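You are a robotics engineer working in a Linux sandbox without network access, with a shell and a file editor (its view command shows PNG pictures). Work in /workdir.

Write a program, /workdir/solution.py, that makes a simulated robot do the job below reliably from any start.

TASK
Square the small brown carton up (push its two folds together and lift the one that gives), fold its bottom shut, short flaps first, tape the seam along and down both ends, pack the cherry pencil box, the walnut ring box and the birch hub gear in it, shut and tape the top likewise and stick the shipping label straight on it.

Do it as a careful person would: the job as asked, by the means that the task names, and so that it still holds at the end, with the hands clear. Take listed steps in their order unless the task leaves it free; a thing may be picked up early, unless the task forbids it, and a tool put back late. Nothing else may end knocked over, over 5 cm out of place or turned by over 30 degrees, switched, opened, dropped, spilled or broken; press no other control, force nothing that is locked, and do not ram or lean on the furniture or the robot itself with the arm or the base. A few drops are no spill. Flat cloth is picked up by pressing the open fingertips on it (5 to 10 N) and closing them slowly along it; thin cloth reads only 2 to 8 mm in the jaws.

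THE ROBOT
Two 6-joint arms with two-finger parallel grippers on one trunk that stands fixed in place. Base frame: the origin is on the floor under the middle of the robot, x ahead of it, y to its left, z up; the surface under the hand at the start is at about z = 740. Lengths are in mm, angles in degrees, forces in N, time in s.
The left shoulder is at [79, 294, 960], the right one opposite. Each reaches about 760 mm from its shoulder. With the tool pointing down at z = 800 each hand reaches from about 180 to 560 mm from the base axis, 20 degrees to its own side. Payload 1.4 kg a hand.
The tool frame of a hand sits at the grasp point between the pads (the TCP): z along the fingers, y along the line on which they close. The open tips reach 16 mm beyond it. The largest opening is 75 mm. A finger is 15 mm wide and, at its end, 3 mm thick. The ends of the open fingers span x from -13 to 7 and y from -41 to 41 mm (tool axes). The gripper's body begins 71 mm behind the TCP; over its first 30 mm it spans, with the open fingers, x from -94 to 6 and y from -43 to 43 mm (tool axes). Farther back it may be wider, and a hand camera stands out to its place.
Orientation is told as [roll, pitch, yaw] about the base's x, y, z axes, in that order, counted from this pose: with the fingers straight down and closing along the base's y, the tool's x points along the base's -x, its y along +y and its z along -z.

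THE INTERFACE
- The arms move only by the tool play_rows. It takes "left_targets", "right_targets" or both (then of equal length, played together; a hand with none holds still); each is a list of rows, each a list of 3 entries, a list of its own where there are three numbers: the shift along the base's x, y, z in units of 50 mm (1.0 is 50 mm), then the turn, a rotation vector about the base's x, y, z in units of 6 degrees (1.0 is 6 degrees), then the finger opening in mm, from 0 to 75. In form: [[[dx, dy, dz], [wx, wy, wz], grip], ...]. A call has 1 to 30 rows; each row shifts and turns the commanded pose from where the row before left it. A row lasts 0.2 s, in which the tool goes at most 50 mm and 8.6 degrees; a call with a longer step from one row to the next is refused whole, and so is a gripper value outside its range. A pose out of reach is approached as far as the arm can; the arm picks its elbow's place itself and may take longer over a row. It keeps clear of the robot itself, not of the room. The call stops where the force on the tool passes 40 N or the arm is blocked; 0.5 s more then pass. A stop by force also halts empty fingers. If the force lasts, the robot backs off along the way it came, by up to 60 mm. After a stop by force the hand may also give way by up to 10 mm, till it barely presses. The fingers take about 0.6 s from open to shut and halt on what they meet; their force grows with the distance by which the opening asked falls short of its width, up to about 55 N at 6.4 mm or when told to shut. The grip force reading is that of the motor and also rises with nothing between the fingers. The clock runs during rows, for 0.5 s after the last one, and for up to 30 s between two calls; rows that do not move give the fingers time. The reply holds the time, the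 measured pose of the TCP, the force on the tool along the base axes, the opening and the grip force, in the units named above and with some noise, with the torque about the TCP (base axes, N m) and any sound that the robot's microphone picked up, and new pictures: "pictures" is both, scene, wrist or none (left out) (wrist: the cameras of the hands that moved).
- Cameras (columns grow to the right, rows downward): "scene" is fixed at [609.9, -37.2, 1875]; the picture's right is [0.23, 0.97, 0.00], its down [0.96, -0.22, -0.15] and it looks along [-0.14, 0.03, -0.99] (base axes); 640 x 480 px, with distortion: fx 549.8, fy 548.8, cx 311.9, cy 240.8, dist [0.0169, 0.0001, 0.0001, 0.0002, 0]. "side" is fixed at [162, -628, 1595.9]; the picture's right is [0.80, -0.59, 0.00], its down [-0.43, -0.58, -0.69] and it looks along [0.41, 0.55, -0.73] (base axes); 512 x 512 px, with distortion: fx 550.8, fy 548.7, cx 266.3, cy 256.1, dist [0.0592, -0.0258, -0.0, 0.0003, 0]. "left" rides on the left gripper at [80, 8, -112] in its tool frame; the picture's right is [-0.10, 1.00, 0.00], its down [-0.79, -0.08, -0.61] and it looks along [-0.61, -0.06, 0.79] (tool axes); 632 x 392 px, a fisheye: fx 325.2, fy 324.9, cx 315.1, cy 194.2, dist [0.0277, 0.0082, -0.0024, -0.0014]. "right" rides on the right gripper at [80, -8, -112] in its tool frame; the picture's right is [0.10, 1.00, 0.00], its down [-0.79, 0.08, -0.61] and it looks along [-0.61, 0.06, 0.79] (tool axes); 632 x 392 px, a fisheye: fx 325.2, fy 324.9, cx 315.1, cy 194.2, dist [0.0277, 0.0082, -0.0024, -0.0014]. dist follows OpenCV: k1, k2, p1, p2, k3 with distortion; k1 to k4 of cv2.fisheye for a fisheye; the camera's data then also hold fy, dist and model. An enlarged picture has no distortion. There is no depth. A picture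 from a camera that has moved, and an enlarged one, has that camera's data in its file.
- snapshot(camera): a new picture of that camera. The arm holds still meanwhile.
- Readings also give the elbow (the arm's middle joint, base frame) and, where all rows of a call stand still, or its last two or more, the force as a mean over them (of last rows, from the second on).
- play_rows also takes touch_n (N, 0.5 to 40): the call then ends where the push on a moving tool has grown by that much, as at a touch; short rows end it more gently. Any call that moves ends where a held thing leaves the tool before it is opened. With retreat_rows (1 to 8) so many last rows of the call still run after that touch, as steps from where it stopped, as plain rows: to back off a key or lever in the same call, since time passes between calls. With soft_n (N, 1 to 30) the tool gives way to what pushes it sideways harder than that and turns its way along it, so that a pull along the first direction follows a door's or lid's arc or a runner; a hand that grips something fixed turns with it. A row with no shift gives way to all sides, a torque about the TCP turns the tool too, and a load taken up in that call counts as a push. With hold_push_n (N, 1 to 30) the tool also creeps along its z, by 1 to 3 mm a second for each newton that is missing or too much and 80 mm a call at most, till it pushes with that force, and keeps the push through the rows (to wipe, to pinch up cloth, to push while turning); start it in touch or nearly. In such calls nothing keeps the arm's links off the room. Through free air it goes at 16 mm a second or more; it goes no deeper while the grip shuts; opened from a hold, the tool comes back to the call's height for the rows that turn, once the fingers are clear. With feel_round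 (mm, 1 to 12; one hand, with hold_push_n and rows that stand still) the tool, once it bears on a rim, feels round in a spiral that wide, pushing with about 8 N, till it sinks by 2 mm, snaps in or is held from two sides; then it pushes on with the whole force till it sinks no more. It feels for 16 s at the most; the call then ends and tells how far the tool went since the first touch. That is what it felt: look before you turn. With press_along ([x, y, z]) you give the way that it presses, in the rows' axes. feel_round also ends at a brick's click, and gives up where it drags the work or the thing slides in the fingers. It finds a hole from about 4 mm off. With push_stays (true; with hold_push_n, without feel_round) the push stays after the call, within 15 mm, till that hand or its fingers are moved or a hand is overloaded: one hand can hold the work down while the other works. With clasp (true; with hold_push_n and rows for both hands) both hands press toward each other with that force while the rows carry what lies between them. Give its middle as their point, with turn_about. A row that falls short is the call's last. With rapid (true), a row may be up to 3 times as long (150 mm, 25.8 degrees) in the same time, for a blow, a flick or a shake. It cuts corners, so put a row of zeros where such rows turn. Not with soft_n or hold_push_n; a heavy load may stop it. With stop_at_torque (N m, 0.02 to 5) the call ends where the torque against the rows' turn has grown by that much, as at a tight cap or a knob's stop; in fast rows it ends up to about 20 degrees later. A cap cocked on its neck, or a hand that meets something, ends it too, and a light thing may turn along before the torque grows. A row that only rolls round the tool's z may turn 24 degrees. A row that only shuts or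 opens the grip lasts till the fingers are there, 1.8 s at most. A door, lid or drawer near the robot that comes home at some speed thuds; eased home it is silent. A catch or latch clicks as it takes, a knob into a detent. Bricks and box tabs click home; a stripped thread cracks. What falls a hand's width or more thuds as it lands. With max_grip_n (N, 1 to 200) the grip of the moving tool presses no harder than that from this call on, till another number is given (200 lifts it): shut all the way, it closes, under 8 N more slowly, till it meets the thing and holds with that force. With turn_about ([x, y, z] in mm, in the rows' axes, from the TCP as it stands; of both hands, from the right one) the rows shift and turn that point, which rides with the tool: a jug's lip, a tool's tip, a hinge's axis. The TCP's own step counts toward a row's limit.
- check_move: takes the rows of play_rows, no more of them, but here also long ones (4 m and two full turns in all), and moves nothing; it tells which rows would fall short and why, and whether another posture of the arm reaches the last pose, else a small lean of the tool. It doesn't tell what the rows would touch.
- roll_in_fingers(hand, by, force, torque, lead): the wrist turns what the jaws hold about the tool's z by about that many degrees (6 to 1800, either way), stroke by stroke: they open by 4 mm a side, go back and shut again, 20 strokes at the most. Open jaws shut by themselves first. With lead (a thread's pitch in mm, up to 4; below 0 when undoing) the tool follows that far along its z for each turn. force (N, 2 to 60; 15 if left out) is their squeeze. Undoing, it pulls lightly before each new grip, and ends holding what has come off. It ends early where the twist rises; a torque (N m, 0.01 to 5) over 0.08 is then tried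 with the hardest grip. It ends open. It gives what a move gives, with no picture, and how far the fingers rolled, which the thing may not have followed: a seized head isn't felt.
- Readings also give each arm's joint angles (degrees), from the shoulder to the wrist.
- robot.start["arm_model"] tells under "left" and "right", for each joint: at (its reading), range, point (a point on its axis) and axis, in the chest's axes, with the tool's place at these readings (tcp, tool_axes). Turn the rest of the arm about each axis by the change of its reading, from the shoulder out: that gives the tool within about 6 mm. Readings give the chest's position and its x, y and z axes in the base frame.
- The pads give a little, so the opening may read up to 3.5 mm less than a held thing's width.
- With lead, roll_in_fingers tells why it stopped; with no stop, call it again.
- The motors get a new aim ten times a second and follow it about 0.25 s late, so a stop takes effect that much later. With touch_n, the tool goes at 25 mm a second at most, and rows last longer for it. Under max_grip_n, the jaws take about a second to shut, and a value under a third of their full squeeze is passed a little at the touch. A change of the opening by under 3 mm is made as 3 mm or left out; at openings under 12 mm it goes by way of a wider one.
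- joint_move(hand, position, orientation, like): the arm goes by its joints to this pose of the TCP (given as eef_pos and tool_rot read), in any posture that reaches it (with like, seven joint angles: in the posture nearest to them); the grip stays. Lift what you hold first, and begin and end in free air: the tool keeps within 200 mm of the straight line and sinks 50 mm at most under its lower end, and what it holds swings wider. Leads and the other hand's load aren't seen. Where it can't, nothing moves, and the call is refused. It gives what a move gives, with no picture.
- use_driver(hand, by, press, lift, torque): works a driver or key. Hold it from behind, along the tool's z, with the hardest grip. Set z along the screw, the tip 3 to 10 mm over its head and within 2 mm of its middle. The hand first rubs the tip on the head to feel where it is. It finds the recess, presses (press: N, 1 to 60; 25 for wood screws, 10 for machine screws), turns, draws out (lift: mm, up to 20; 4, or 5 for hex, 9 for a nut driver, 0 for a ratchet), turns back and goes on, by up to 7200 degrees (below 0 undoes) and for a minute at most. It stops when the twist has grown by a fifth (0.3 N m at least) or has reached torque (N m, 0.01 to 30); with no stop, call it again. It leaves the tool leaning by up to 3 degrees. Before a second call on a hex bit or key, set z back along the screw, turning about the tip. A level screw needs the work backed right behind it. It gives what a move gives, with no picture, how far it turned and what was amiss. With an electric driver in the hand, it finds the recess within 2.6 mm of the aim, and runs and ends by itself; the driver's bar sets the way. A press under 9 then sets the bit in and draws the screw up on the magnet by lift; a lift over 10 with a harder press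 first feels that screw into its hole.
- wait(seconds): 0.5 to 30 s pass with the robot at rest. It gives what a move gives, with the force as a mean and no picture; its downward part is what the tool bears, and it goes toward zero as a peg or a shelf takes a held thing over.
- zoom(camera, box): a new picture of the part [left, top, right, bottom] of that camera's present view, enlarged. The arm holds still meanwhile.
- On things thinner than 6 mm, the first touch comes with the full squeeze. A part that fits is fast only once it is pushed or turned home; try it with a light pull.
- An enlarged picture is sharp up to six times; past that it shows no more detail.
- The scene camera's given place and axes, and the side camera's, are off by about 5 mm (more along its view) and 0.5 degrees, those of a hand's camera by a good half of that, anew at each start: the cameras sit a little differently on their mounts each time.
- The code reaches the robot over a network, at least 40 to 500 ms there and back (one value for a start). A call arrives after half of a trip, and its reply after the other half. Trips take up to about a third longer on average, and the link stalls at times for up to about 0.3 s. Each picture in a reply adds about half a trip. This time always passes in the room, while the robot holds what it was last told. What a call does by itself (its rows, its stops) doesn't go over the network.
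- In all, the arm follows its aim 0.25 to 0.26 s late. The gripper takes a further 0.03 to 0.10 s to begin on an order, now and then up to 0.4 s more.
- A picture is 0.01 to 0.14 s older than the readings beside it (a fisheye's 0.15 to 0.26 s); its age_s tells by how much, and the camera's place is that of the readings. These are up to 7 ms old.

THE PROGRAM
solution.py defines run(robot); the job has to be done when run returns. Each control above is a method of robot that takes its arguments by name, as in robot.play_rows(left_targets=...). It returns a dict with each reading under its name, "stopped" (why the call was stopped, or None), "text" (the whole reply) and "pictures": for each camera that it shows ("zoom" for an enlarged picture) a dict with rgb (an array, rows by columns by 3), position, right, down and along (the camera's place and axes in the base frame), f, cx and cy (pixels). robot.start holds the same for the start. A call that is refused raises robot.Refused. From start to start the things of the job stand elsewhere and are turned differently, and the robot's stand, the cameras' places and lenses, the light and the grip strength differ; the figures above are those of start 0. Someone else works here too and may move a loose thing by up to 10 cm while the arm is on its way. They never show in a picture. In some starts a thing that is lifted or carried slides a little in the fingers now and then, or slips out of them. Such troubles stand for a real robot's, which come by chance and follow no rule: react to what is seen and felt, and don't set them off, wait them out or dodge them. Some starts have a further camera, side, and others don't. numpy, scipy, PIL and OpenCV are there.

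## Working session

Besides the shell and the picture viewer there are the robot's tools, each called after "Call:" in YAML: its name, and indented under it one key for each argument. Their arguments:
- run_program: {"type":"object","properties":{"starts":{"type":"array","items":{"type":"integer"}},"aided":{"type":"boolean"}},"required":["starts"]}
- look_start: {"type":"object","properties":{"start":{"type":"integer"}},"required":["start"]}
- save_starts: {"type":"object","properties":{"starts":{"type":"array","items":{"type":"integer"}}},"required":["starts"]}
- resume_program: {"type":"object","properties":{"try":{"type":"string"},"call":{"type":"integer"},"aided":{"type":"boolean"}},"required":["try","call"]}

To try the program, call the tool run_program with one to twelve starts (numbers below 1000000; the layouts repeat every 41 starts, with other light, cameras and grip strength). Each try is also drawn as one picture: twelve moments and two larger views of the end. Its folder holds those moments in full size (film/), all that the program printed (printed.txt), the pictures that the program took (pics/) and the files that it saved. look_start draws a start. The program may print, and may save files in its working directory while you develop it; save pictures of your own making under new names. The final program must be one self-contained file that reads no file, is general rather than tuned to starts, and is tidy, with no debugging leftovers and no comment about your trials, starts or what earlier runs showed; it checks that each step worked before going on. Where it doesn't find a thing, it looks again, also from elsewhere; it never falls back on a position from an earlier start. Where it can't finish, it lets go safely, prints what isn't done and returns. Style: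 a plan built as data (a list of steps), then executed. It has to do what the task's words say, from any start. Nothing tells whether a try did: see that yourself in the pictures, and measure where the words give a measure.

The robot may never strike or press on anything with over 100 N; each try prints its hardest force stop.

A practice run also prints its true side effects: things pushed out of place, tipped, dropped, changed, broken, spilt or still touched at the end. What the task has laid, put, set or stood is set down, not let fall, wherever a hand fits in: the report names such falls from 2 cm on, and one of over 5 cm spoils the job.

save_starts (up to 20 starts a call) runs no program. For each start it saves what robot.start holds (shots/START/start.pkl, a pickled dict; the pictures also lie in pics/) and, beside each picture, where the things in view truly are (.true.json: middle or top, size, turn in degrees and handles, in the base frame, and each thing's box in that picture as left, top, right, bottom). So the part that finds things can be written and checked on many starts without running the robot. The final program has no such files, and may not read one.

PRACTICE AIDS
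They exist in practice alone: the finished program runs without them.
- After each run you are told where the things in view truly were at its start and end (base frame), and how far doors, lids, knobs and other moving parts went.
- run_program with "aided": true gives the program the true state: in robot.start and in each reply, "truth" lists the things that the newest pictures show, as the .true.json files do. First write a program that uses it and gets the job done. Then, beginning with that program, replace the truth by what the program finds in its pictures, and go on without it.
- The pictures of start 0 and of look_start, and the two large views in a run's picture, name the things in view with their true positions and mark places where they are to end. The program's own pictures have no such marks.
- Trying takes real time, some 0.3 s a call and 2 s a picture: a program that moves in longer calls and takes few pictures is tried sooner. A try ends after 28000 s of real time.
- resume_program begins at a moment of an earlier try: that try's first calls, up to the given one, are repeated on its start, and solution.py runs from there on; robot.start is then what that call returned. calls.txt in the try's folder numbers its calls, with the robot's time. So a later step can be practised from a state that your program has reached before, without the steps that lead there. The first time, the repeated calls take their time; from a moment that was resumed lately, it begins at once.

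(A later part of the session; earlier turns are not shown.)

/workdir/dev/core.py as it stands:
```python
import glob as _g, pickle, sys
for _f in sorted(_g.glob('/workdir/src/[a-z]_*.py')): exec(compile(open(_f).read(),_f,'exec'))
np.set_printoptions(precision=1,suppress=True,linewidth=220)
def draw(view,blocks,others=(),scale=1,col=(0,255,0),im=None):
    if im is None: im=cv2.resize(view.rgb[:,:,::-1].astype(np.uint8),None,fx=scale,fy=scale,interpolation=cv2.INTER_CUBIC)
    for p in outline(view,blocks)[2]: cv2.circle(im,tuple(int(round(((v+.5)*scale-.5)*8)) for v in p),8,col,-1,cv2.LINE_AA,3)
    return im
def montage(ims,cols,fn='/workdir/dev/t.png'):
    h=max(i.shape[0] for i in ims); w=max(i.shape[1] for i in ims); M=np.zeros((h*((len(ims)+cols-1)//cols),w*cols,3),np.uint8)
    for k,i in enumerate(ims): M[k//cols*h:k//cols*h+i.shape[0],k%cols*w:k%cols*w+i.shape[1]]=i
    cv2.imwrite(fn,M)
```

```bash
cd /workdir && cat src/h_tape.py src/i_turn.py src/j_pack.py src/d_things.py
```

```text
# ----------------------------------------------------------------------------- the tape gun

ROLLER, ROLLER_RADIUS = vec(141.5, -50.5, 31), 12.0
FOR_TURNING = [Hold(RIGHT, GUN, (x, -17.5, 8), tool(0, lean), worth=worth) for x, lean, worth in
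               ((-60, 32, 25), (-55, 16, 15), (-48, 0, 8), (-45, -12, 4))]
FOR_TAPING = Hold(RIGHT, GUN, (-47, -17.5, 9), aim(tan(15) * X - Z, X))


def place_for_gun(job, hold):
    """The place nearest to the gun's own where the right hand can leave it by this hold and take it for taping."""
    home, others = job.taken[GUN][0], job.blocks(GUN)
    places = [shift + a * Z + home for shift in grid(165, 15) for a in range(0, 91, 6)]

    def cost(place):
        return norm((place - home) * LEVEL + (turn(place[2] * Z) - turn(home[2] * Z)) @ GUN.middle) + (place - home)[2] / 4

    for place in sorted(places, key=cost):
        if min(h.ease(job, place, []) for h in (FOR_TAPING, hold)) > 3:
            balls = GUN.cover(place)
            if (min(block.gap(balls) for block in others) > 15 and job.margin(balls[:, :3]).min() > 10
                    and min(h.ease(job, place, others) for h in (FOR_TAPING, hold)) > 3):
                return place
    raise Fault('there is no room to turn the tape gun')


def turn_gun(job):
    """Turns the gun on the table, since the wrist cannot roll far enough to take it for taping as it lies."""
    if FOR_TAPING.ease(job, job.places[GUN], job.blocks(GUN)) < 3:
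        hold = pick(job, *FOR_TURNING)
        put(job, hold, place_for_gun(job, hold))
        job.park(RIGHT)


def return_gun(job):
    home = job.taken[GUN][0]
    if norm(job.places[GUN] - home) > 20:
        ease = [min(hold.ease(job, home, job.blocks(GUN)), 0) for hold in FOR_TURNING]
        put(job, pick(job, *(hold for hold, e in zip(FOR_TURNING, ease) if e > max(ease) - 4)), home)
        job.park(RIGHT)


def take_gun(job):
    job.park(RIGHT)
    job.right.point = pick(job, FOR_TAPING).in_hand(ROLLER)


def rolling(box, along, up, lean=0, push=None):
    """The gun hanging over the seam with its roller here, its handle leaning toward the left end."""
    down = sin(lean) * box.u - cos(lean) * Z
    return At(box.at(along, 0, up), aim(-box.w, down) @ FOR_TAPING.R, None, push)


def press_roller(job, at):
    """Presses the roller on, and learns from where it comes to rest how far off it was believed to be."""
    arm, way = job.right, unit(at.push[:3])
    job.move(rows=4, right=at)
    job.rig.rest()
    beyond = (arm.now.p - at.p) @ way
    print('   beyond', beyond, arm.now.p - at.p)
    if abs(beyond) > 22:
        raise Fault('the roller does not bear on the carton')
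    arm.point = arm.point - beyond * way @ arm.now.R


def on_far_edge(box, up=0, push=STILL):
    return At(box.at(-92, 60, 5 + up), aim(tan(52) * box.u - tan(36) * box.w - Z, -box.u), 0, push)


WALL, TOP = LENGTH / 2 + BOARD + ROLLER_RADIUS, BOARD / 2 + ROLLER_RADIUS


def roll(job, speed, *poses):
    job.move(speed, right=[rolling(job.box, *pose) for pose in poses])


def tape_right_end(job):
    box, u = job.box, job.box.u
    job.go(right=rolling(box, WALL + 35, 45, 0, STILL))
    roll(job, 15, (WALL + 22, 0), (WALL + 18, -50))
    job.rig.settle(RIGHT)
    roll(job, 5, (WALL + 2, -50))
    press_roller(job, rolling(box, WALL, -50, 0, -5.5 * u))
    roll(job, 6, (WALL, -48), (WALL, -7)); job.see('wall')
    job.move(rows=2, right=At(push=STILL))
    roll(job, 5, (WALL + 1, 6), (WALL - 7, TOP + 2), (WALL - 21, TOP + 2)); job.where('over')
    press_roller(job, rolling(box, WALL - 21, TOP, 0, -7 * Z))
    roll(job, 8, (WALL - 23, TOP), (45, TOP, 0, -9 * Z)); job.see('top')


def tape_left_end(job):
    box, u = job.box, job.box.u
    job.move(rows=3, left=At(push=STILL))
    job.move(15, left=[raised(job.left.goal, 25), on_far_edge(box, 25)])
    job.move(6, left=on_far_edge(box))
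    job.move(rows=4, left=on_far_edge(box, 0, -20 * Z)); job.rig.show('edge'); job.rig.seen()
    roll(job, 10, (-30, TOP, 25, -7 * Z), (22 - WALL, TOP, 50, -6 * Z)); job.see('end',-90)
    job.move(rows=2, right=At(push=STILL))
    roll(job, 5, (7 - WALL, TOP + 2, 55), (-WALL - 3, 5, 55), (-WALL - 2, -9, 55)); job.where('round')
    press_roller(job, rolling(box, -WALL, -9, 55, 5.5 * u)); job.see('left',-110)
    job.rig.seen()
    roll(job, 6, (-WALL, -11, 55), (-WALL, -50, 55)); job.see('down',-110)
    roll(job, 6, (-WALL, -52, 42, 4 * u)); job.where('42')
    roll(job, 6, (-WALL - 3, -53, 33, 2 * u)); job.where('33')
    roll(job, 6, (-WALL - 12, -53, 22, STILL)); job.where('22')
    roll(job, 12, (-WALL - 35, -45, 15), (-WALL - 35, 0, 15)); job.rig.seen()


def lay_gun_down(job):
    job.move(rows=3, left=At(push=STILL))
    job.move(left=backed(job.left.goal, 70))
    job.box = job.box.but(**dict.fromkeys(NUMBERS[4:], 90))
    job.park(LEFT)
    put(job, FOR_TAPING, job.taken[GUN][-1])
    job.park(RIGHT)
    job.find_box(free=HANDS, shear=2)

# ----------------------------------------------------------------------------- turning the carton over

AXIS = 68.0                                             # from the taped bottom to the line about which the carton turns
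ROLL_OVER = ((430, -70, 250, -56, 50), (462, -30, 310, -73, 80), (480, 5, 235, -85, 118), (415, 15, 90, -85, 180))


def clasping(x, y, height, yaw, roll, out=0, force=0):
    """Two left fingertips on the left end, which turn the carton, and the shut right ones as a pivot on the right end."""
    middle, u, w = vec(x, y, TABLE + height), heading(yaw), heading(yaw + 90)
    lean, toward, tilt = (np.interp(roll, (0, 50, 80, 118, 180), angles) for angles in
                          ((40, 13, -7, -24, -43), (28, 32, 36, 38, 34), (60, 60, 52, 42, 32)))
    down = turn(-roll * u) @ -Z
    return {LEFT: At(middle - (LENGTH / 2 + BOARD + 7.5 * abs(sin(lean)) + out) * u, aim(u + tan(lean) * down, down), 70, force * u),
            RIGHT: At(middle + (LENGTH / 2 + BOARD + 3 + out) * u, aim(sin(tilt) * w - cos(tilt) * Z - tan(toward) * u, 0.3 * u - w),
                      0, -force * u)}


def turn_over(job):
    """Clasps the carton by its ends and rolls it over in the air, so that it stands on its taped bottom."""
    def standing_there(up=0, **options):
        return clasping(*job.box.middle[:2], FLAP + HEIGHT + BOARD - AXIS + up, job.box.yaw + job.box.shear - 90, 0, **options)

    def set_down_there(up=0, **options):
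        return clasping(x, y, AXIS + up, yaw, 180, **options)

    x, y, _, yaw, _ = ROLL_OVER[-1]
    job.approach(lambda box: standing_there(40, out=32), shear=2)
    job.move(10, **standing_there(out=15))
    job.rig.settle(*HANDS)
    job.move(5, **standing_there())
    job.move(rows=5, **standing_there(force=8)); job.rig.show('clasp'); job.rig.seen()
    job.move(12, 4, **together(standing_there(12, force=8), standing_there(24, force=8), clasping(*ROLL_OVER[0], force=8))); job.rig.show('up'); job.rig.seen()
    for pose in ROLL_OVER[1:]:
        job.move(12, 4, **clasping(*pose, force=8)); job.rig.show('roll'); job.rig.seen()
    job.move(5, **set_down_there(-3, force=8)); job.rig.show('down'); job.rig.seen()
    job.move(rows=5, **set_down_there())
    job.move(10, **together(set_down_there(3, out=15), set_down_there(10, out=40)))
    job.box = Box((x, y, yaw, 90, 0, 0, 0, 0), UPRIGHT)
    job.find_box(*HANDS, free=HANDS, shear=3)

# ----------------------------------------------------------------------------- packing

def across(hand, thing, lean, x=0, tilt=0):
    """A hold across a thing, the fingers leaning along it, and tilted if need be."""
    return Hold(hand, thing, (x + 7 * sin(lean), 0, GRIP_HEIGHT[thing] + 7 * sin(lean) + 24 * abs(sin(tilt))),
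                turn(tilt * X) @ aim(tan(lean) * X - Z, -X), worth=25 - 1.2 * abs(tilt))


def all_holds(hand, thing):
    holds = [across(hand, thing, lean, x, tilt) for lean in (0, 20, 35, 48) for x in (0, -40, 40) if abs(x) < thing.span / 3
             for tilt in ((0,) if thing is GEAR else (0, -19, 19))]
    by_hub = [Hold(hand, GEAR, (4, 0, 20), turn(a * Z) @ tool(0, lean), 25, 3) for a in (0, 15) for lean in (-15, 52)]
    return holds + by_hub * (thing is GEAR)


GRIP_HEIGHT = {PENCIL_BOX: 13, RING_BOX: 17, GEAR: 1}
PACKING = {GEAR: (across(LEFT, GEAR, 35), (77, 28), 14),                # the hold, the fingertips' place in the carton, their tilt
           RING_BOX: (across(LEFT, RING_BOX, 16, 20), (39, 30), 16),
           PENCIL_BOX: (across(LEFT, PENCIL_BOX, 35, 42), (72, -28), -12)}
FLOOR = TABLE + 2.5 * BOARD


def in_the_way(job):
    """Where the carton and the hands at it will sweep over the table, as long as it is still to be formed."""
    if job.box.stance == UPRIGHT:
        return []
    x, y, _, yaw, _ = ROLL_OVER[-1]
    return [*(lying(*place, (390, 270, 60)) for place in np.linspace(job.box.numbers[:3], job.opening_place, 6)[1:]),
            lying(*job.opening_place, (490, 110, 60)), lying(*job.spot, WORK_YAW, (300, 230, 60)),
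            lying(*FORMING[:2], FORMING[2] + 10, (430, 250, 60)), lying(x, y, yaw, (330, 220, 60))]


def lies_ready(job, thing, place):
    """Whether the thing is out of the carton's way there, and the left hand can take it for packing."""
    x, y, _, yaw, _ = ROLL_OVER[-1]
    box = job.box if job.box.stance == UPRIGHT else Box((x, y + 15, yaw, 90, 0, 0, 0, 0), UPRIGHT)
    blocks = job.things(thing) + job.walls() + box.plates()
    return all(block.gap(thing.cover(place)) > 0 for block in in_the_way(job)) and any(
        PACKING[thing][0].ease(job, place + (0, 0, a), blocks) > 3 for a in range(0, 360, thing.period))


def lay_ready(job, thing):
    """Moves a thing, if need be from one hand to the other, to where it lies ready."""
    holds = {hand: all_holds(hand, thing) for hand in HANDS}
    for _ in range(3):
        blocks, start = job.blocks(thing), job.places[thing]
        if lies_ready(job, thing, start):
            return
        hand = LEFT if easiest(job, holds[LEFT]) else RIGHT
        job.park(OTHER[hand])
        hold = pick(job, *holds[hand])
        places = [vec(x, y, a) for x in range(240, 660, 20) for y in range(-100, 480, 20) for a in range(-90, 91, 30)]
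        for place in sorted(places, key=lambda p: norm((p - (420, 330, 0)) * (1, 1, 0.3))):
            balls = thing.cover(place)
            if (job.margin(balls[:, :3]).min() > 55 and hold.ease(job, place, blocks) > 0 and min(block.gap(balls) for block in blocks) > 35
                    and (hand == RIGHT or lies_ready(job, thing, place))):
                break
        else:
            place = start
        put(job, hold, place)
    raise Fault(f'there is no good place for the {thing.name}')


def make_room(job):
    for thing in sorted(ITEMS, key=lambda item: -job.places[item][1]):
        lay_ready(job, thing)
    job.park(*HANDS)


def pack(job, thing):
    """Sets a thing down in the carton; the hand leans so that it and its camera pass between the flaps."""
    hold, place, tilt = PACKING[thing]

    def inside(up):
        box = job.box
        height = FLOOR + hold.tip[2] * cos(tilt) + thing.width / 2 * abs(sin(tilt)) + up
        return At(box.at(*place) * LEVEL + height * Z, turn(tilt * box.u) @ hold.at((0, 0, box.yaw)).R, None, STILL)

    lay_ready(job, thing)
    pick(job, hold)
    job.go(left=inside(195))
    check_hold(job, hold)
    job.find_box(LEFT, shear=2)
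    job.move(15, left=inside(150))
    for up in (110, 55):
        job.rig.settle(LEFT)
        job.move(8, left=inside(up)); job.rig.show(f'in {up}', [LEFT]); job.rig.seen()
    job.move(6, left=inside(1)); job.rig.show('down', [LEFT]); job.rig.seen(); job.rig.dlook('side', job.box.at(), 330, 'in')
    job.rig.rest()
    if job.left.now.p[2] > inside(14).p[2]:
        raise Fault(f'the {thing.name} does not reach the bottom of the carton')
    release(job, hold, 10)
    job.packed.append(thing)
    job.move(10, left=inside(185)); job.rig.seen()

# ----------------------------------------------------------------------------- the other things

class Thing:
    """Something that lies on the table at a place (x, y, yaw). All else is given in its own axes: the blocks
    whose outline shows in a kind of image, the blocks and balls that cover it, and how wide it is in the jaws."""

    def __init__(self, name, kind, shape, bulk=None, balls=None, width=0, weight=0, middle=(0, 0, 0), period=360, sketch=None):
        self.name, self.kind, self.shape, self.bulk, self.balls = name, kind, shape, bulk or shape, np.array(balls)
        self.width, self.weight, self.middle, self.period = width, weight, vec(*middle), period
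        self.sketch = sketch or shape
        self.span = 2 * max(norm(block.c[:2]) + norm(block.half[:2]) for block in self.shape)

    def model(self, place):
        return set_down(self.shape, *place)

    def rough(self, place):
        return set_down(self.sketch, *place)

    def blocks(self, place):
        return set_down(self.bulk, *place)

    def cover(self, place):
        return laid(self.balls, place)


def laid(balls, places):
    places = np.asarray(places, float)
    return placed(balls, places * LEVEL + TABLE * Z, turn(places[..., 2:] * Z))


def standing(x, y, size):
    return Block((x, y, size[2] / 2), size)


GUN = Thing('tape gun', redness, [Block((-89, -17.5, 29), (127, 21, 30)), *drum((36, 8.5, 54), 37.5, 1)],
            [standing(-89, -17.5, (128, 22, 46)), *drum((36, 8.5, 29), 54, 58, n=4), standing(122, -36, (64, 54, 58))],
            [(x, -17.5, 29, 19) for x in (-137, -110, -80, -50)] + [(141.5, -50.5, z, 13) for z in (14, 31, 48)]
            + [(36 + 30 * cos(a), 8.5 + 30 * sin(a), 31, 28) for a in range(0, 360, 60)] + [(110, -25, 22, 22)],
            width=22, weight=3.8, middle=(25, 0, 30))
PENCIL_BOX = Thing('pencil box', warmth, [standing(0, 0, (150, 48, 34))],
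                   balls=[(x, 0, 17, 29) for x in range(-54, 55, 27)], width=48, weight=1, middle=(0, 0, 17), period=180)
RING_BOX = Thing('ring box', warmth, [standing(0, 0, (52, 52, 40))],
                 balls=[(0, 0, 20, 38)], width=52, weight=0.5, middle=(0, 0, 20), period=90)
GEAR = Thing('hub gear', faint_warmth, [Block((0, 0, 6), (54, 4.5, 12), turn(a * Z)) for a in range(0, 180, 30)]
             + drum((0, 0, 6), 19, 12, n=4) + drum((0, 0, 14), 12.5, 28, n=4), drum((0, 0, 14), 28, 28, n=4),
             balls=[(0, 0, 10, 29)], width=53, weight=0.2, middle=(0, 0, 8), period=30, sketch=drum((0, 0, 8), 24, 16, n=3))
LABEL = Thing('label', paleness, [Block((0, 0, 75), (114, 76, 0.4))], [standing(28, 0, (120, 122, 74)), standing(-44, 0, (28, 76, 76))])
FLAT_CARTON = Thing('carton', warmth, [standing(0, 0, (373, 253, 8))], period=180,
                    balls=[(182.5 * x / 6, 122.5 * y / 4, 4, 4) for x in range(-6, 7) for y in range(-4, 5) if abs(x) == 6 or abs(y) == 4])
PLACARD = Thing('placard', lightness, [Block((-21, 0, 130), (1, 421, 300), turn(30 * Y))],
                [Block((x, 0, 130), (4, 424, 304), turn(lean * Y)) for x, lean in ((-21, 30), (76, -10))] + [standing(3, 0, (198, 424, 10))])
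TABLE_TOP = Thing('table', coolness, [Block((0, 0, 0), (700, 1200, 0.2))])
WALLS = [standing(0, 700, (3000, 200, 1500)), standing(450, 0, (200, 3000, 1500))]
ITEMS = PENCIL_BOX, RING_BOX, GEAR
```

```bash
cd /workdir && cat dev/sum.sh dev/lg.sh dev/x.sh dev/fv.py; ls runs/082_start25 | head -50; bash dev/lg.sh 082_start25 120 140 200
```

```text
#!/bin/bash
# per start: faults and where it ended
cd /workdir; n=${1:-$(ls -d runs/* | sort | tail -1 | sed 's/runs.//; s/_.*//')}
for d in $(ls -d runs/${n}_* | sort -t t -k3 -n); do echo "## $d"; grep -E "^(==|Could|The |Trace|.*Error|   \[[0-9]+\] >>)" $d/log.txt | grep -v "\[.stops so far: [0-9]*.\]" | awk '/^== \[/{last=$0; next} {if(last!="")print last; last=""; print} END{if(last!="")print last}' | cut -c1-${2:-200}; done
lg () 
{ 
    sed 's/  */ /g; s/\[ /[/g; s/ \]/]/g' runs/$1/log.txt | awk -v a="$2" -v b="$3" '{if(match($0,/^(== )?\[[0-9]+\]/)){n=$0; sub(/^(== )?\[/,"",n); sub(/\].*/,"",n); cur=n+0} if(cur>=a&&cur<=b)print}' | cut -c1-${4:-190}
}
cd /workdir; lg "$@"
#!/bin/bash
cd /workdir; cat src/[a-z]_*.py dev/harness.py dev/e.py > solution.py; python3 -m py_compile solution.py
# view the pictures of a logged fit: fv.py run call [call..]
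exec(open('/workdir/dev/core.py').read())
import os,re
src=open('/workdir/dev/harness.py').read(); exec(src[src.index('THINGS ='):src.index('class DevRig')])
def loadfit(run,n):
    for k in 'ft':
        fn=f'/workdir/runs/{run}/{k}{n:03d}.pkl'
        if os.path.exists(fn): break
    d=_dec(pickle.load(open(fn,'rb'))); vs=[]
    for v in d['views']:
        x=object.__new__(View); x.__dict__.update(v); x.rgb=x.rgb.astype(np.float32); vs.append(x)
    d['views']=vs; return d
ALL={t.name:t for t in (*ITEMS,LABEL,GUN,FLAT_CARTON)}
if __name__=='__main__':
    ims=[]
    for n in map(int,sys.argv[2:]):
        d=loadfit(sys.argv[1],n); blocks=d['box'].plates() if 'box' in d else ALL[d['thing']].model(d['place'])
        for v in d['views']:
            im=draw(v,blocks); im[v.hidden>0]=(im[v.hidden>0]*(1,1,.7)+(0,0,60)).astype(np.uint8); cv2.putText(im,str(n),(5,25),0,.8,(0,255,255),2); ims.append(cv2.resize(im,None,fx=.8,fy=.8,interpolation=cv2.INTER_AREA))
    montage(ims,min(3,len(ims)) if len(ims)!=4 else 2)
calls.txt
f043.pkl
f068.pkl
f079.pkl
f085.pkl
f090.pkl
f104.pkl
f110.pkl
f123.pkl
f129.pkl
f134.pkl
f146.pkl
f152.pkl
f157.pkl
f170.pkl
f175.pkl
f188.pkl
f194.pkl
f203.pkl
f208.pkl
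f222.pkl
f226.pkl
f268.pkl
f279.pkl
f290.pkl
f305.pkl
f319.pkl
f323.pkl
f331.pkl
f346.pkl
f357.pkl
film
film.png
log.txt
pics
printed.txt
solution.py
states.log
t023.pkl
t024.pkl
t025.pkl
t026.pkl
t027.pkl
t028.pkl
t047.pkl
t051.pkl
t240.pkl
t246.pkl
t362.pkl
t372.pkl
[123] fit True [415.8 -20.8 -92.2 2 0 0 0 0] d=[5.8 -0.8 -2.2 0] cnt=[[233, 197], [0, 0], [41, 41]] |s|=0.4 err [-3.3 0.1 -0.5] -0.2
 C [422.0, 54.0, 742.0] yaw -92.0 tilt 0 bbf=0 rbf=0 btf=0 rtf=0 bw=178 rw=2
[129] fit True [415.8 -20.6 -92.3 2 0 0 0 0] d=[0.1 0.2 -0.1 0] cnt=[[221, 198], [106, 85], [103, 95]] |s|=1.5 err [-3.1 0.3 -0.5] -0.3
 C [422.0, 54.0, 742.0] yaw -92.0 tilt 0 bbf=0 lbf=0 rbf=0 btf=0 ltf=-0 rtf=0 bw=178 lw=2 rw=2
[134] fit True [415.6 -20.4 -92.3 2 0 0 0 0] d=[-0.2 0.2 0 0] cnt=[[205, 187], [75, 69], [64, 55]] |s|=1.5 err [-3.4 0.5 -0.5] -0.3
 C [422.0, 54.0, 742.0] yaw -92.0 tilt 0 bbf=0 lbf=0 rbf=0 btf=0 ltf=-0 rtf=0 bw=178 lw=2 rw=2
 [136] >> ['stopped in row 3 (right hand): the force on the tool passed its limit at 40 N (the readings are from after the stop); the commanded pose is now the measured one']
Could not open the flat carton: the move was cut short: stopped in row 3 (right hand): the force on the tool passed its limit at 40 N (the readings are from after the stop); the commanded pose is now 
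```

```bash
cd /workdir && sed -n 133,139p runs/082_start25/calls.txt | cut -c1-700; cat runs/082_start25/printed.txt | tail -30 | cut -c1-300; bash dev/lg.sh 082_start25 60 125 170
```

```text
133 261.0 s snapshot
134 261.5 s snapshot
135 263.6 s play_rows
136 265.2 s play_rows
137 266.7 s play_rows
138 268.2 s play_rows
139 270.1 s play_rows
== [62] 4 open the flat carton t=139.3
[68] fit True [323.2 21.8 -79.4 2 0 0 0 0] d=[-0.3 0.4 -0.1 0] cnt=[[138, 131], [155, 129], [137, 105]] |s|=3.2 err [-3.7 0.5 -0.5] -0.4
 C [313.0, 95.0, 742.0] yaw -79.0 tilt 0 bbf=0 fbf=0 lbf=0 rbf=-0 ftf=0 ltf=0 rtf=-0 bw=178 lw=2 rw=2
[70] pressed t=153.3
 l p=[307.1 168.7 751.2] e=[-2.8 2.3 1.2] er=[0.6 0.8 0.2] F=[2.1 -0.8 7.1] w=0.0 q=[30 34 115 36 90 1]
 r p=[336.1 -125.2 751.5] e=[-1.1 -1.6 1.5] er=[-0.7 0.6 0.1] F=[1.8 -1.4 6] w=0.0 q=[33 35 111 33 90 0]
[71] slid t=157.8
 l p=[426.7 128.9 752.4] e=[3 3.9 2.4] er=[1.2 -0.9 -0] F=[-9.1 4.3 10.7] w=0.0 q=[27 40 102 26 90 1]
 r p=[397.1 -169.6 750.9] e=[0.8 -4.6 0.9] er=[-1.1 -0.3 -0.1] F=[-6 0 8.4] w=0.0 q=[22 36 108 29 90 0]
[79] fit True [413.2 -21.1 -90.8 2 0 0 0 0] d=[3.2 -1.1 -0.8 0] cnt=[[233, 196], [38, 38], [40, 40]] |s|=0.4 err [-3.8 -0.2 -0.5] 0.2
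 C [418.0, 54.0, 742.0] yaw -91.0 tilt 0 bbf=0 lbf=0 rbf=0 btf=0 rtf=-0 bw=178 lw=2 rw=2
[85] fit True [413.2 -21.1 -90.8 2 0 0 0 0] d=[0 -0 -0 0] cnt=[[217, 195], [76, 69], [100, 87]] |s|=1.5 err [-3.7 -0.2 -0.5] 0.2
 C [418.0, 54.0, 742.0] yaw -91.0 tilt 0 bbf=0 lbf=0 rbf=0 btf=0 ltf=0 rtf=-0 bw=178 lw=2 rw=2
[90] fit True [413.3 -21.1 -90.8 2 0 0 0 0] d=[0.1 0.1 -0 0] cnt=[[205, 184], [70, 66], [78, 69]] |s|=1.6 err [-3.6 -0.1 -0.5] 0.2
 C [418.0, 54.0, 742.0] yaw -91.0 tilt 0 bbf=0 fbf=0 lbf=0 rbf=0 ltf=0 rtf=-0 bw=178 lw=2 rw=2
touch left 1.2772305031184032
touch right 3.171594506829024
[95] pushed t=193.3
 l p=[413.1 178.6 741.8] e=[-0.2 -0.5 1.1] er=[0.2 0.4 0.1] F=[2.2 7 21.7] w=0.0 q=[6 45 102 29 60 6]
 r p=[410.8 -199.5 745.1] e=[0.1 1.5 1.1] er=[0.5 0.1 -0] F=[-0.7 -16.6 1.3] w=0.0 q=[14 43 99 38 90 15]
 [96] >> ['stopped in row 25 (right hand): the arm was blocked (hand on something outside); the commanded pose is now the measured one']
Could not open the flat carton: the move was cut short: stopped in row 25 (right hand): the arm was blocked (hand on something outside); the commanded pose is now the mea
[104] fit True [408.1 0.6 -93.8 19.2 0 0 0 0] d=[-5.2 21.7 -3 17.2] cnt=[[224, 192]] |s|=0.3 err [-3.2 -0.7 -0.5] -0.8
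 C [416.0, 72.0, 742.0] yaw -93.0 tilt 0 bbf=0 lbf=0 rbf=-0 btf=0 rtf=-0 bw=161 lw=19 rw=19
[110] fit True [408.1 1.2 -93.9 19.2 -0.1 0.5 -0.1 0.5] d=[-0 0.6 -0 0] cnt=[[146, 143], [85, 55], [82, 69]] |s|=1.7 err [-3.2 -0.2 -0.5] -0.9
 C [416.0, 72.0, 742.0] yaw -93.0 tilt 0 bbf=0 lbf=0 rbf=-0 btf=0 ftf=-0 ltf=-0 rtf=-0 bw=161 lw=19 rw=19
[112] pressed t=229.1
 l p=[427 155.2 782.2] e=[14.1 9.5 32.2] er=[-2.9 -0.4 1.8] F=[0.2 0 2.6] w=0.0 q=[25 39 104 27 90 1]
 r p=[395.7 -158.6 747.9] e=[-7.5 -14.2 -2.1] er=[-4.1 1 0] F=[-0.9 -0.1 6.3] w=0.0 q=[24 37 107 28 90 0]
[113] slid t=231.2
 l p=[414.6 123.2 780.7] e=[9.5 -1.8 30.7] er=[-5.2 0.9 1] F=[-3.5 1.9 1.4] w=0.0 q=[28 39 104 27 90 1]
 r p=[410.1 -180.5 747.8] e=[-4.7 -15.5 -2.2] er=[-3.9 0.4 -0.2] F=[-4.6 1.4 7.5] w=0.0 q=[21 37 106 27 90 0]
[114] more t=232.4
 l p=[404.9 125.8 774.9] e=[9.2 -1 24.9] er=[-4.7 1.8 0.8] F=[4.1 -2.4 -1.9] w=0.0 q=[29 37 107 26 90 2]
 r p=[409.1 -177.7 747] e=[-10.5 -28.2 -3] er=[-6.9 1.7 0.2] F=[-5.1 -0.9 11.5] w=0.0 q=[23 39 103 29 90 2]
[115] more t=233.7
 l p=[402.4 125.8 773.5] e=[6.5 -0.1 23.5] er=[-4.7 1.9 1] F=[-0.3 0.8 0.1] w=0.0 q=[29 38 106 26 90 2]
 r p=[409 -176.4 746.5] e=[-16.3 -39.6 -3.5] er=[-9.2 2.8 0.3] F=[-5.1 -3 11.8] w=0.0 q=[24 41 100 30 90 3]
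[123] fit True [415.8 -20.8 -92.2 2 0 0 0 0] d=[5.8 -0.8 -2.2 0] cnt=[[233, 197], [0, 0], [41, 41]] |s|=0.4 err [-3.3 0.1 -0.5] -0.2
 C [422.0, 54.0, 742.0] yaw -92.0 tilt 0 bbf=0 rbf=0 btf=0 rtf=0 bw=178 rw=2
```

```bash
cd /workdir && cat src/c_view.py
```

```text
# ----------------------------------------------------------------------------- pictures

class View:
    """A picture and its camera."""

    def __init__(self, picture):
        self.rgb = np.asarray(picture['rgb'], np.float32)
        self.eye = np.array(picture['position'], float)
        self.axes = np.c_[picture['right'], picture['down'], picture['along']]
        self.f, self.centre = vec(picture['f'], picture.get('fy', picture['f'])), vec(picture['cx'], picture['cy'])
        self.fisheye = picture.get('model') == 'fisheye'
        self.dist = np.array(picture.get('dist', np.zeros(5)), float)
        self.size = vec(*self.rgb.shape[1::-1])
        self.hidden = np.zeros(self.rgb.shape[:2], np.uint8)
        self.images = {}

    def image(self, kind):
        if kind not in self.images:
            self.images[kind] = kind(self.rgb)
        return self.images[kind]

    def moved(self, shift, spin):
        view = copy.copy(self)
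        view.eye, view.axes = self.eye + shift, turn(spin) @ self.axes
        return view

    def bend(self, r):
        k = self.dist
        if self.fisheye:
            r = np.arctan(r)
            return r * (1 + r ** 2 * (k[0] + r ** 2 * (k[1] + r ** 2 * (k[2] + r ** 2 * k[3]))))
        return r * (1 + r ** 2 * k[0] + np.minimum(r, 1) ** 4 * k[1])

    def project(self, points):
        p = (points - self.eye) @ self.axes
        flat = p[..., :2] / np.maximum(p[..., 2:], 1e-3)
        r = norm(flat)[..., None] + 1e-9
        return self.centre + self.f * flat * self.bend(r) / r

    def rays(self, pixels):
        bent = (pixels - self.centre) / self.f
        table = tan(np.linspace(0, 80, 400))
        r = norm(bent)[..., None] + 1e-9
        flat = bent * np.interp(r, self.bend(table), table) / r
        return unit(np.concatenate([flat, np.ones_like(r)], -1)) @ self.axes.T

    def on_level(self, pixels, z):
        rays = self.rays(pixels)
        return self.eye + rays * (z - self.eye[2]) / rays[..., 2:]

    def hide(self, points):
        """Marks the part of the picture that these points span as hidden."""
        if ((points - self.eye) @ self.axes[:, 2] > 5).all():
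            hull = cv2.convexHull(np.clip(self.project(points), -5000, 5000).astype(np.int32))
            cv2.fillConvexPoly(self.hidden, hull, 1)
            cv2.polylines(self.hidden, [hull], True, 1, 7)

    def hide_balls(self, balls):
        ring = np.array([heading(a) for a in range(0, 360, 30)]) @ self.axes.T
        for ball in balls:
            self.hide(ball[:3] + ball[3] * ring)

    def without(self, blocks):
        view = copy.copy(self)
        view.hidden = self.hidden.copy()
        for block in blocks:
            view.hide(block.corners())
        return view

    def shows(self, pixels, border=4):
        inside = ((pixels > border) & (pixels < self.size - border)).all(-1)
        return inside & (sample(self.hidden, pixels) == 0)


def gripper_hulls(opening):
    """Corner points of both fingers and of the gripper's body, in tool axes."""
    finger = np.array([(x, y + opening / 2, z) for z, xs, ys in ((16, (-10, 4), (0, 3)), (-15, (-22, 5), (0, 13)),
                                                                 (-55, (-60, 7), (0, 28)), (-71, (-60, 7), (0, 28)))
                       for x in xs for y in ys])
    body = np.array([(x, y, z) for x in (-60, 8) for y in (-46, -15, 15, 46) for z in (-66, -110)], float)
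    return finger, finger * (1, -1, 1), body


def sample(image, pixels):
    flat = pixels.reshape(-1, 2)
    values = ndimage.map_coordinates(image, flat.T[::-1], order=1, mode='nearest')
    return values.reshape(pixels.shape[:-1])


def warmth(rgb):
    """How brown each pixel is: about 0 for the grey table and the robot, 1 for card and wood."""
    rgb = cv2.GaussianBlur(rgb, (0, 0), 0.7)
    tint = (rgb[..., 0] - rgb[..., 2]) / (rgb.sum(-1) + 25)
    grey = np.percentile(tint[rgb.sum(-1) > 120], 15)
    return np.clip((tint - grey - 0.03) / 0.16, 0, 1)


def faint_warmth(rgb):
    return np.minimum(2.2 * warmth(rgb), 1)


def redness(rgb):
    rgb = cv2.GaussianBlur(rgb, (0, 0), 0.7)
    return np.clip((rgb @ vec(1, -2, 1) / (rgb.sum(-1) + 25) - 0.06) / 0.22, 0, 1)


def lightness(rgb):
    """Paper against darker things, with the print taken out."""
    return np.log(cv2.morphologyEx(cv2.GaussianBlur(rgb.mean(-1), (0, 0), 0.7), cv2.MORPH_CLOSE, np.ones((5, 5))) + 5) / 0.3


def coolness(rgb):
    """The grey table against the walls, the floor and the next table."""
    rgb = cv2.GaussianBlur(rgb, (0, 0), 1)
    return (rgb[..., 2] - rgb[..., 1]) / (rgb.sum(-1) + 25) / 0.04


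def paleness(rgb):
    """Paper against the table and darker things, with the print taken out."""
    light = cv2.morphologyEx(cv2.GaussianBlur(rgb.min(-1), (0, 0), 0.7), cv2.MORPH_CLOSE, np.ones((5, 5)))
    return np.clip(light / np.percentile(light, 99.7) * 2.2 - 1.1, 0, 1)


def outline(view, blocks, step=7):
    """Points on the blocks' outline against the background: block, local place, pixel, outward direction."""
    which, local, pixels, outward = [], [], [], []
    for i, block in enumerate(blocks):
        eye = (view.eye - block.c) @ block.axes / block.half
        for k, a, b in itertools.product(range(3), (-1, 1), (-1, 1)):
            if (a * eye[k - 1] > 1) == (b * eye[k - 2] > 1):
                continue
            n = int(min(2 * block.half[k] * view.f[0] / norm(view.eye - block.c) / step, 30))
            if n == 0:
                continue
            edge = np.roll(np.c_[np.linspace(-1, 1, n + 2)[1:-1], np.full(n, b), np.full(n, a)], k, 1)
            px = view.project(block.points(edge))
            across = unit(view.project(block.points(edge) + block.axes[:, k]) - px + 1e-12) @ [[0, 1], [-1, 0]]
            inner = view.project(block.points(edge * np.roll([1, 0.99, 0.99], k)))
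            across *= np.sign(((px - inner) * across).sum(-1, keepdims=True))
            which, local, pixels, outward = which + [i] * n, local + [edge], pixels + [px], outward + [across]
    if not which:
        return np.zeros(0, int), np.zeros((0, 3)), np.zeros((0, 2)), np.zeros((0, 2))
    which, local, pixels, outward = np.array(which), np.vstack(local), np.vstack(pixels), np.vstack(outward)
    free = view.shows(pixels)
    for reach in (1.5, 4):
        rays = view.rays(pixels + reach * outward)
        for block in blocks:
            free &= np.isinf(block.depth(view.eye, rays))
    return which[free], local[free], pixels[free], outward[free]


def located(blocks, which, local):
    c, half, axes = (np.array([getattr(b, name) for b in blocks])[which] for name in ('c', 'half', 'axes'))
    return c + (axes @ (local * half)[..., None])[..., 0]


def edges_near(image, pixels, outward, reach):
    """For each point, how far outward the image steps down most within its reach, and by how much."""
    steps = np.arange(-1, 1.001, 0.5 / (reach.max(initial=0) + 4)) * (reach.max(initial=0) + 4)
    profile = sample(image, pixels[:, None] + steps[:, None] * outward[:, None])
    drop = ndimage.correlate1d(profile, np.r_[1, 2, 3, 3, 3, 2, 0, -2, -3, -3, -3, -2, -1] / 14, mode='nearest')
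    far = np.abs(steps) / (reach[:, None] + 3)
    best = np.clip(np.where(far < 1, drop * (1 - 0.4 * far ** 2), -1).argmax(1), 1, len(steps) - 2)
    before, peak, after = (drop[np.arange(len(best)), best + k] for k in (-1, 0, 1))
    return steps[best] + 0.5 * np.clip((after - before) / (4 * peak - 2 * before - 2 * after + 1e-6), -1, 1), peak


def search(views, model, guesses, shifts, kind=warmth, step=8):
    """How well the best of the guesses does, each shifted over the table (its first two numbers), and that one."""
    best = -1, guesses[0]
    for guess in guesses:
        blocks, total, count = model(guess), np.zeros(len(shifts)), 5
        for view in views:
            bare = copy.copy(view)
            bare.hidden = np.zeros((1, 1))
            which, local, _, outward = outline(bare, blocks, step=np.interp(step, (5, 8), (4.5, 12)))
            points, across = located(blocks, which, local) + shifts[:, None], 0.8 * step * outward @ view.axes[:, :2].T
            inner, outer = view.project(points - across), view.project(points + across)
            drop = np.clip(sample(view.image(kind), inner) - sample(view.image(kind), outer), -1, 1)
            total, count = total + np.where(view.shows(inner) & view.shows(outer), drop, 0.3).sum(1), count + len(which)
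        if total.max() / count > best[0]:
            best = total.max() / count, np.r_[guess[:2] + shifts[total.argmax(), :2], guess[2:]]
    return best


def fit(views, model, guess, spread, sway, kind=warmth):
    """Moves a model's outline onto the edges in the views, whose cameras may move as sway allows.

    The unknowns are counted in standard deviations. Returns them, their covariance, and for each view
    how many points of the outline it shows and how many of those lie on an edge."""
    n = len(guess)

    def scene(s):
        moves = (sway @ s[n:]).reshape(-1, 6)
        return model(guess + spread * s[:n]), [view.moved(move[:3], move[3:]) for view, move in zip(views, moves)]

    def shifts(s):
        blocks, moved = scene(s)
        return np.concatenate([((view.project(located(blocks, *m[:2])) - m[2]) * m[3]).sum(-1)
                               for view, m in zip(moved, marks)])

    s = np.zeros(n + sway.shape[1])
    for wide in (1.5, 1, 0.5, 0.25, 0.1, 0):
        blocks, moved = scene(s)
        marks = [outline(view, blocks) for view in moved]
        cuts = np.cumsum([len(m[0]) for m in marks])[:-1]
        J = np.stack([shifts(s + d) / 0.01 for d in 0.01 * np.eye(len(s))], -1)
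        blur = np.hypot(0.7, 0.7 * np.concatenate([view.f[0] / norm(located(blocks, *m[:2]) - view.eye)
                                                   for view, m in zip(moved, marks)]))
        reach = np.clip(wide * norm(J), 2 * blur, 40)
        found = [edges_near(view.image(kind), m[2], m[3], r) for view, m, r in zip(views, marks, np.split(reach, cuts))]
        offset, strength = (np.concatenate(f) for f in zip(*found))
        step = np.zeros(len(s))
        for scale in np.geomspace(reach, np.maximum(1.5 * blur, reach / 4), 6):
            weight = np.clip(2.5 * strength - 0.4, 0, 1) / (1 + ((J @ step - offset) / scale) ** 2) ** 2 / (5 * blur ** 2)
            H = J.T @ (weight[:, None] * J) + np.eye(len(s))
            step = np.linalg.solve(H, J.T @ (weight * offset) - s)
        s = s + step
    on_edge = np.split((strength > 0.25) & (np.abs(J @ step - offset) < 2.2 * blur), cuts)
    return s, np.linalg.inv(H), np.array([(len(e), e.sum()) for e in on_edge])


class Eyes:
    """Takes pictures, finds things in them, and learns on the way how the cameras and the arms are off."""

    PART = {'scene': slice(0, 6), LEFT: slice(6, 27), RIGHT: slice(27, 48)}

    def __init__(self, rig):
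        self.rig, self.scene_error = rig, np.zeros(6)
        self.doubt = linalg.block_diag(np.diag(vec(4, 4, 7, 0.4, 0.4, 0.4) ** 2), rig.left.doubt(), rig.right.doubt())
        self.scene = View(rig.robot.start['pictures']['scene'])

    @property
    def error(self):
        return np.r_[self.scene_error, self.rig.left.error, self.rig.right.error]

    def forget(self, hand):
        """The passing joint offsets do not outlast a long move."""
        passing = self.PART[hand].start + np.arange(6, 12)
        self.doubt[passing], self.doubt[:, passing] = 0, 0
        self.doubt[passing, passing] = Arm.DOUBT[6:12] ** 2
        self.rig.arms[hand].believe(self.rig.arms[hand].error * (np.arange(21) // 6 != 1))

    def look(self, camera='scene', around=None, size=None):
        """A new view; that of the scene camera may be enlarged to show so many millimetres around a point."""
        self.rig.rest()
        if around is None:
            view = View(self.rig.call('snapshot', camera=camera)['pictures'][camera])
        else:
            whole = self.scene
            half = min(size / 2 * whole.f[0] / norm(around - whole.eye), whole.size[1] / 2) * whole.size / whole.size[1]
            middle = np.clip(whole.project(around), half, whole.size - half)
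            box = [int(v) for v in (*(middle - half), *(middle + half))]
            view = View(self.rig.call('zoom', camera=camera, box=box)['pictures']['zoom'])

        def placement(error):
            if camera == 'scene':
                return view.eye + error[:3], turn(error[3:6]) @ view.axes
            arm, error = self.rig.arms[camera], error[self.PART[camera]]
            (tcp, R), (read_tcp, read_R) = arm.pose(error=error), arm.reading
            return tcp + R @ read_R.T @ (view.eye - read_tcp), R @ turn(error[18:]) @ read_R.T @ view.axes

        eye, axes = placement(self.error)
        nudged = [placement(self.error + d) for d in 0.01 * np.eye(48)]
        view.response = np.array([np.r_[e - eye, turn_of(a @ axes.T)] for e, a in nudged]).T / 0.01
        view.eye, view.axes, view.error = eye, axes, self.error
        for hand, arm in self.rig.arms.items():
            tcp, R = arm.pose()
            if hand == camera:
                for hull in gripper_hulls(arm.width):
                    view.hide(tcp + hull @ R.T)
            else:
                view.hide_balls(arm_balls(hand, arm.angles(), arm.width) + (0, 0, 0, 4))
            if arm.cargo is not None:
                view.hide_balls(placed(arm.cargo, tcp, R))
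        return view.without([PLATFORM, HEAD])

    def updated(self, view):
        move = view.response @ (self.error - view.error)
        return view.moved(move[:3], move[3:])

    def locate(self, views, model, guesses, spread, least=0.55, **options):
        """The model's numbers that fit the views best, or None where they do not show it."""
        spread, n = np.array(spread, float), len(spread)
        root = np.linalg.cholesky(self.doubt + 1e-9 * np.eye(48))
        U, S, Vt = np.linalg.svd(np.vstack([view.response for view in views]) @ root, full_matrices=False)
        views = [self.updated(view) for view in views]
        fits = [(guess, *fit(views, model, guess, spread, U * S, **options)) for guess in np.array(guesses, float)]
        guess, s, covariance, counts = max(fits, key=lambda f: f[3].sum(0) @ (-0.5, 1) - f[1] @ f[1] / 2)
        shown, on_edge = counts.T
        self.last = s, covariance, counts
        if on_edge.sum() < max(12, least * shown.sum()):
            return None
        if (on_edge >= (least - 0.1) * shown - 5).all() and norm(s[n:]) < 3 + len(s[n:]) ** 0.5:
            basis = root @ Vt.T
            self.learn(basis @ s[n:], basis @ (np.eye(len(S)) - covariance[n:, n:]) @ basis.T)
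        return guess + spread * s[:n]

    def learn(self, change, gain):
        error = self.error + change
        self.scene_error, self.doubt = error[:6], self.doubt - gain
        for hand, arm in self.rig.arms.items():
            arm.believe(error[self.PART[hand]])

    def touched(self, hand, level, point=TIP, doubt=1.2):
        """Learns from a touch that this point of the tool is at this height."""
        def height(error):
            tcp, R = self.rig.arms[hand].pose(error=error[self.PART[hand]])
            return (tcp + R @ point)[2]

        self.rig.rest()
        miss = level - height(self.error)
        slope = np.array([height(self.error + d) - height(self.error) for d in 0.01 * np.eye(48)]) / 0.01
        along, variance = self.doubt @ slope, slope @ self.doubt @ slope + doubt ** 2
        if abs(miss) < 4 * variance ** 0.5 + 3:
            self.learn(along * miss / variance, np.outer(along, along) / variance)
        return miss

    def vantage(self, hand, target, blocks, sights=(), distance=(290, 430), height=(35, 85)):
        """Joint angles near the present ones from which the hand's camera sees the target from a new side."""
        random, n = np.random.default_rng(len(sights)), 6000
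        rise = random.uniform(*height, (n, 1))
        sight = cos(rise) * heading(random.uniform(-180, 180, n)) - sin(rise) * Z
        R = aim(sight, random.normal(size=(n, 3))) @ turn(24 * Y)
        q = inverse(hand, target - random.uniform(*distance, (n, 1)) * sight - R @ vec(80, 8 * SIDE[hand], -112), R)
        cost = np.abs((q - self.rig.arms[hand].q) * RATES).max(1) + np.where(leeway(q) < 8, np.inf, 0)
        for other in sights:
            cost += 4 * np.maximum(35 - np.degrees(np.arccos(np.clip(sight @ other, -1, 1))), 0)
        best = np.argsort(cost)[:min(300, np.isfinite(cost).sum())]
        free = best[self.rig.gap(hand, q[best], 75, blocks) > 40]
        if not len(free):
            raise Fault(f'the {hand} hand finds no place to look from')
        return q[free[0]], sight[free[0]]
```

```bash
cd /workdir && bash dev/lg.sh 082_start25 135 160 230; bash dev/lg.sh 082_start36 205 222 230; ls runs/082_start25/film; python3 dev/fv.py 082_start25 134
```

```text
[146] fit True [415.4 -20.5 -92.4 2.8 0 0 0 0] d=[-0.2 -0.2 -0.1 0.8] cnt=[[236, 200]] |s|=0.2 err [-3.5 0.3 -0.5] -0.4
 C [422.0, 54.0, 742.0] yaw -92.0 tilt 0 bbf=0 lbf=0 rbf=0 btf=0 rtf=0 bw=178 lw=2 rw=2
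[152] fit True [415.3 -20.8 -92.5 2.8 0 0 0 0] d=[-0.1 -0.3 -0.1 0] cnt=[[216, 205], [79, 66], [93, 89]] |s|=1.9 err [-3.5 -0 -0.5] -0.5
 C [422.0, 54.0, 742.0] yaw -92.0 tilt 0 bbf=0 lbf=0 rbf=0 btf=0 ltf=-0 rtf=0 bw=178 lw=2 rw=2
[157] fit True [415.4 -21.1 -92.4 2.8 0 0 0 0] d=[0.1 -0.3 0.1 0] cnt=[[207, 198], [67, 65], [73, 50]] |s|=1.8 err [-3.4 -0.3 -0.5] -0.4
 C [422.0, 54.0, 742.0] yaw -92.0 tilt 0 bbf=0 fbf=0 lbf=0 rbf=0 ltf=-0 rtf=0 bw=178 lw=2 rw=2
touch left -0.8068692482277129
touch right 1.5388210358189554
[205] fit True [437.9 -100 -90.6 2 0 0 0 0] d=[2.9 0 -0.6 0] cnt=[[233, 198], [35, 35], [58, 57]] |s|=1.1 err [-2.3 -0 -0.5] -0.6
 C [441.0, -25.0, 742.0] yaw -90.0 tilt 0 bbf=0 rbf=0 btf=0 rtf=0 bw=178 rw=2
[211] fit True [437.9 -99.7 -90.6 2 0 0 0 0] d=[0.1 0.2 -0 0] cnt=[[233, 198], [82, 77], [96, 93]] |s|=0.8 err [-2.2 0.2 -0.5] -0.6
 C [441.0, -25.0, 742.0] yaw -90.0 tilt 0 bbf=0 fbf=0 lbf=0 rbf=0 btf=0 ltf=0 rtf=0 bw=178 lw=2 rw=2
[216] fit True [438.2 -99.8 -90.6 2 0 0 0 0] d=[0.2 -0 -0 0] cnt=[[214, 191], [90, 90], [76, 70]] |s|=1.7 err [-2 0.2 -0.5] -0.6
 C [441.0, -25.0, 742.0] yaw -90.0 tilt 0 bbf=0 fbf=0 lbf=0 rbf=0 btf=0 ltf=0 rtf=0 bw=178 lw=2 rw=2
 [218] >> ['stopped in row 4 (right hand): the force on the tool passed its limit at 40 N (the readings are from after the stop); the commanded pose is now the measured one']
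Could not open the flat carton: the move was cut short: stopped in row 4 (right hand): the force on the tool passed its limit at 40 N (the readings are from after the stop); the commanded pose is now the measured one.
00_0s.png
01_52s.png
02_87s.png
03_139s.png
04_223s.png
05_313s.png
06_434s.png
07_514s.png
08_556s.png
09_631s.png
10_655s.png
11_737s.png
```

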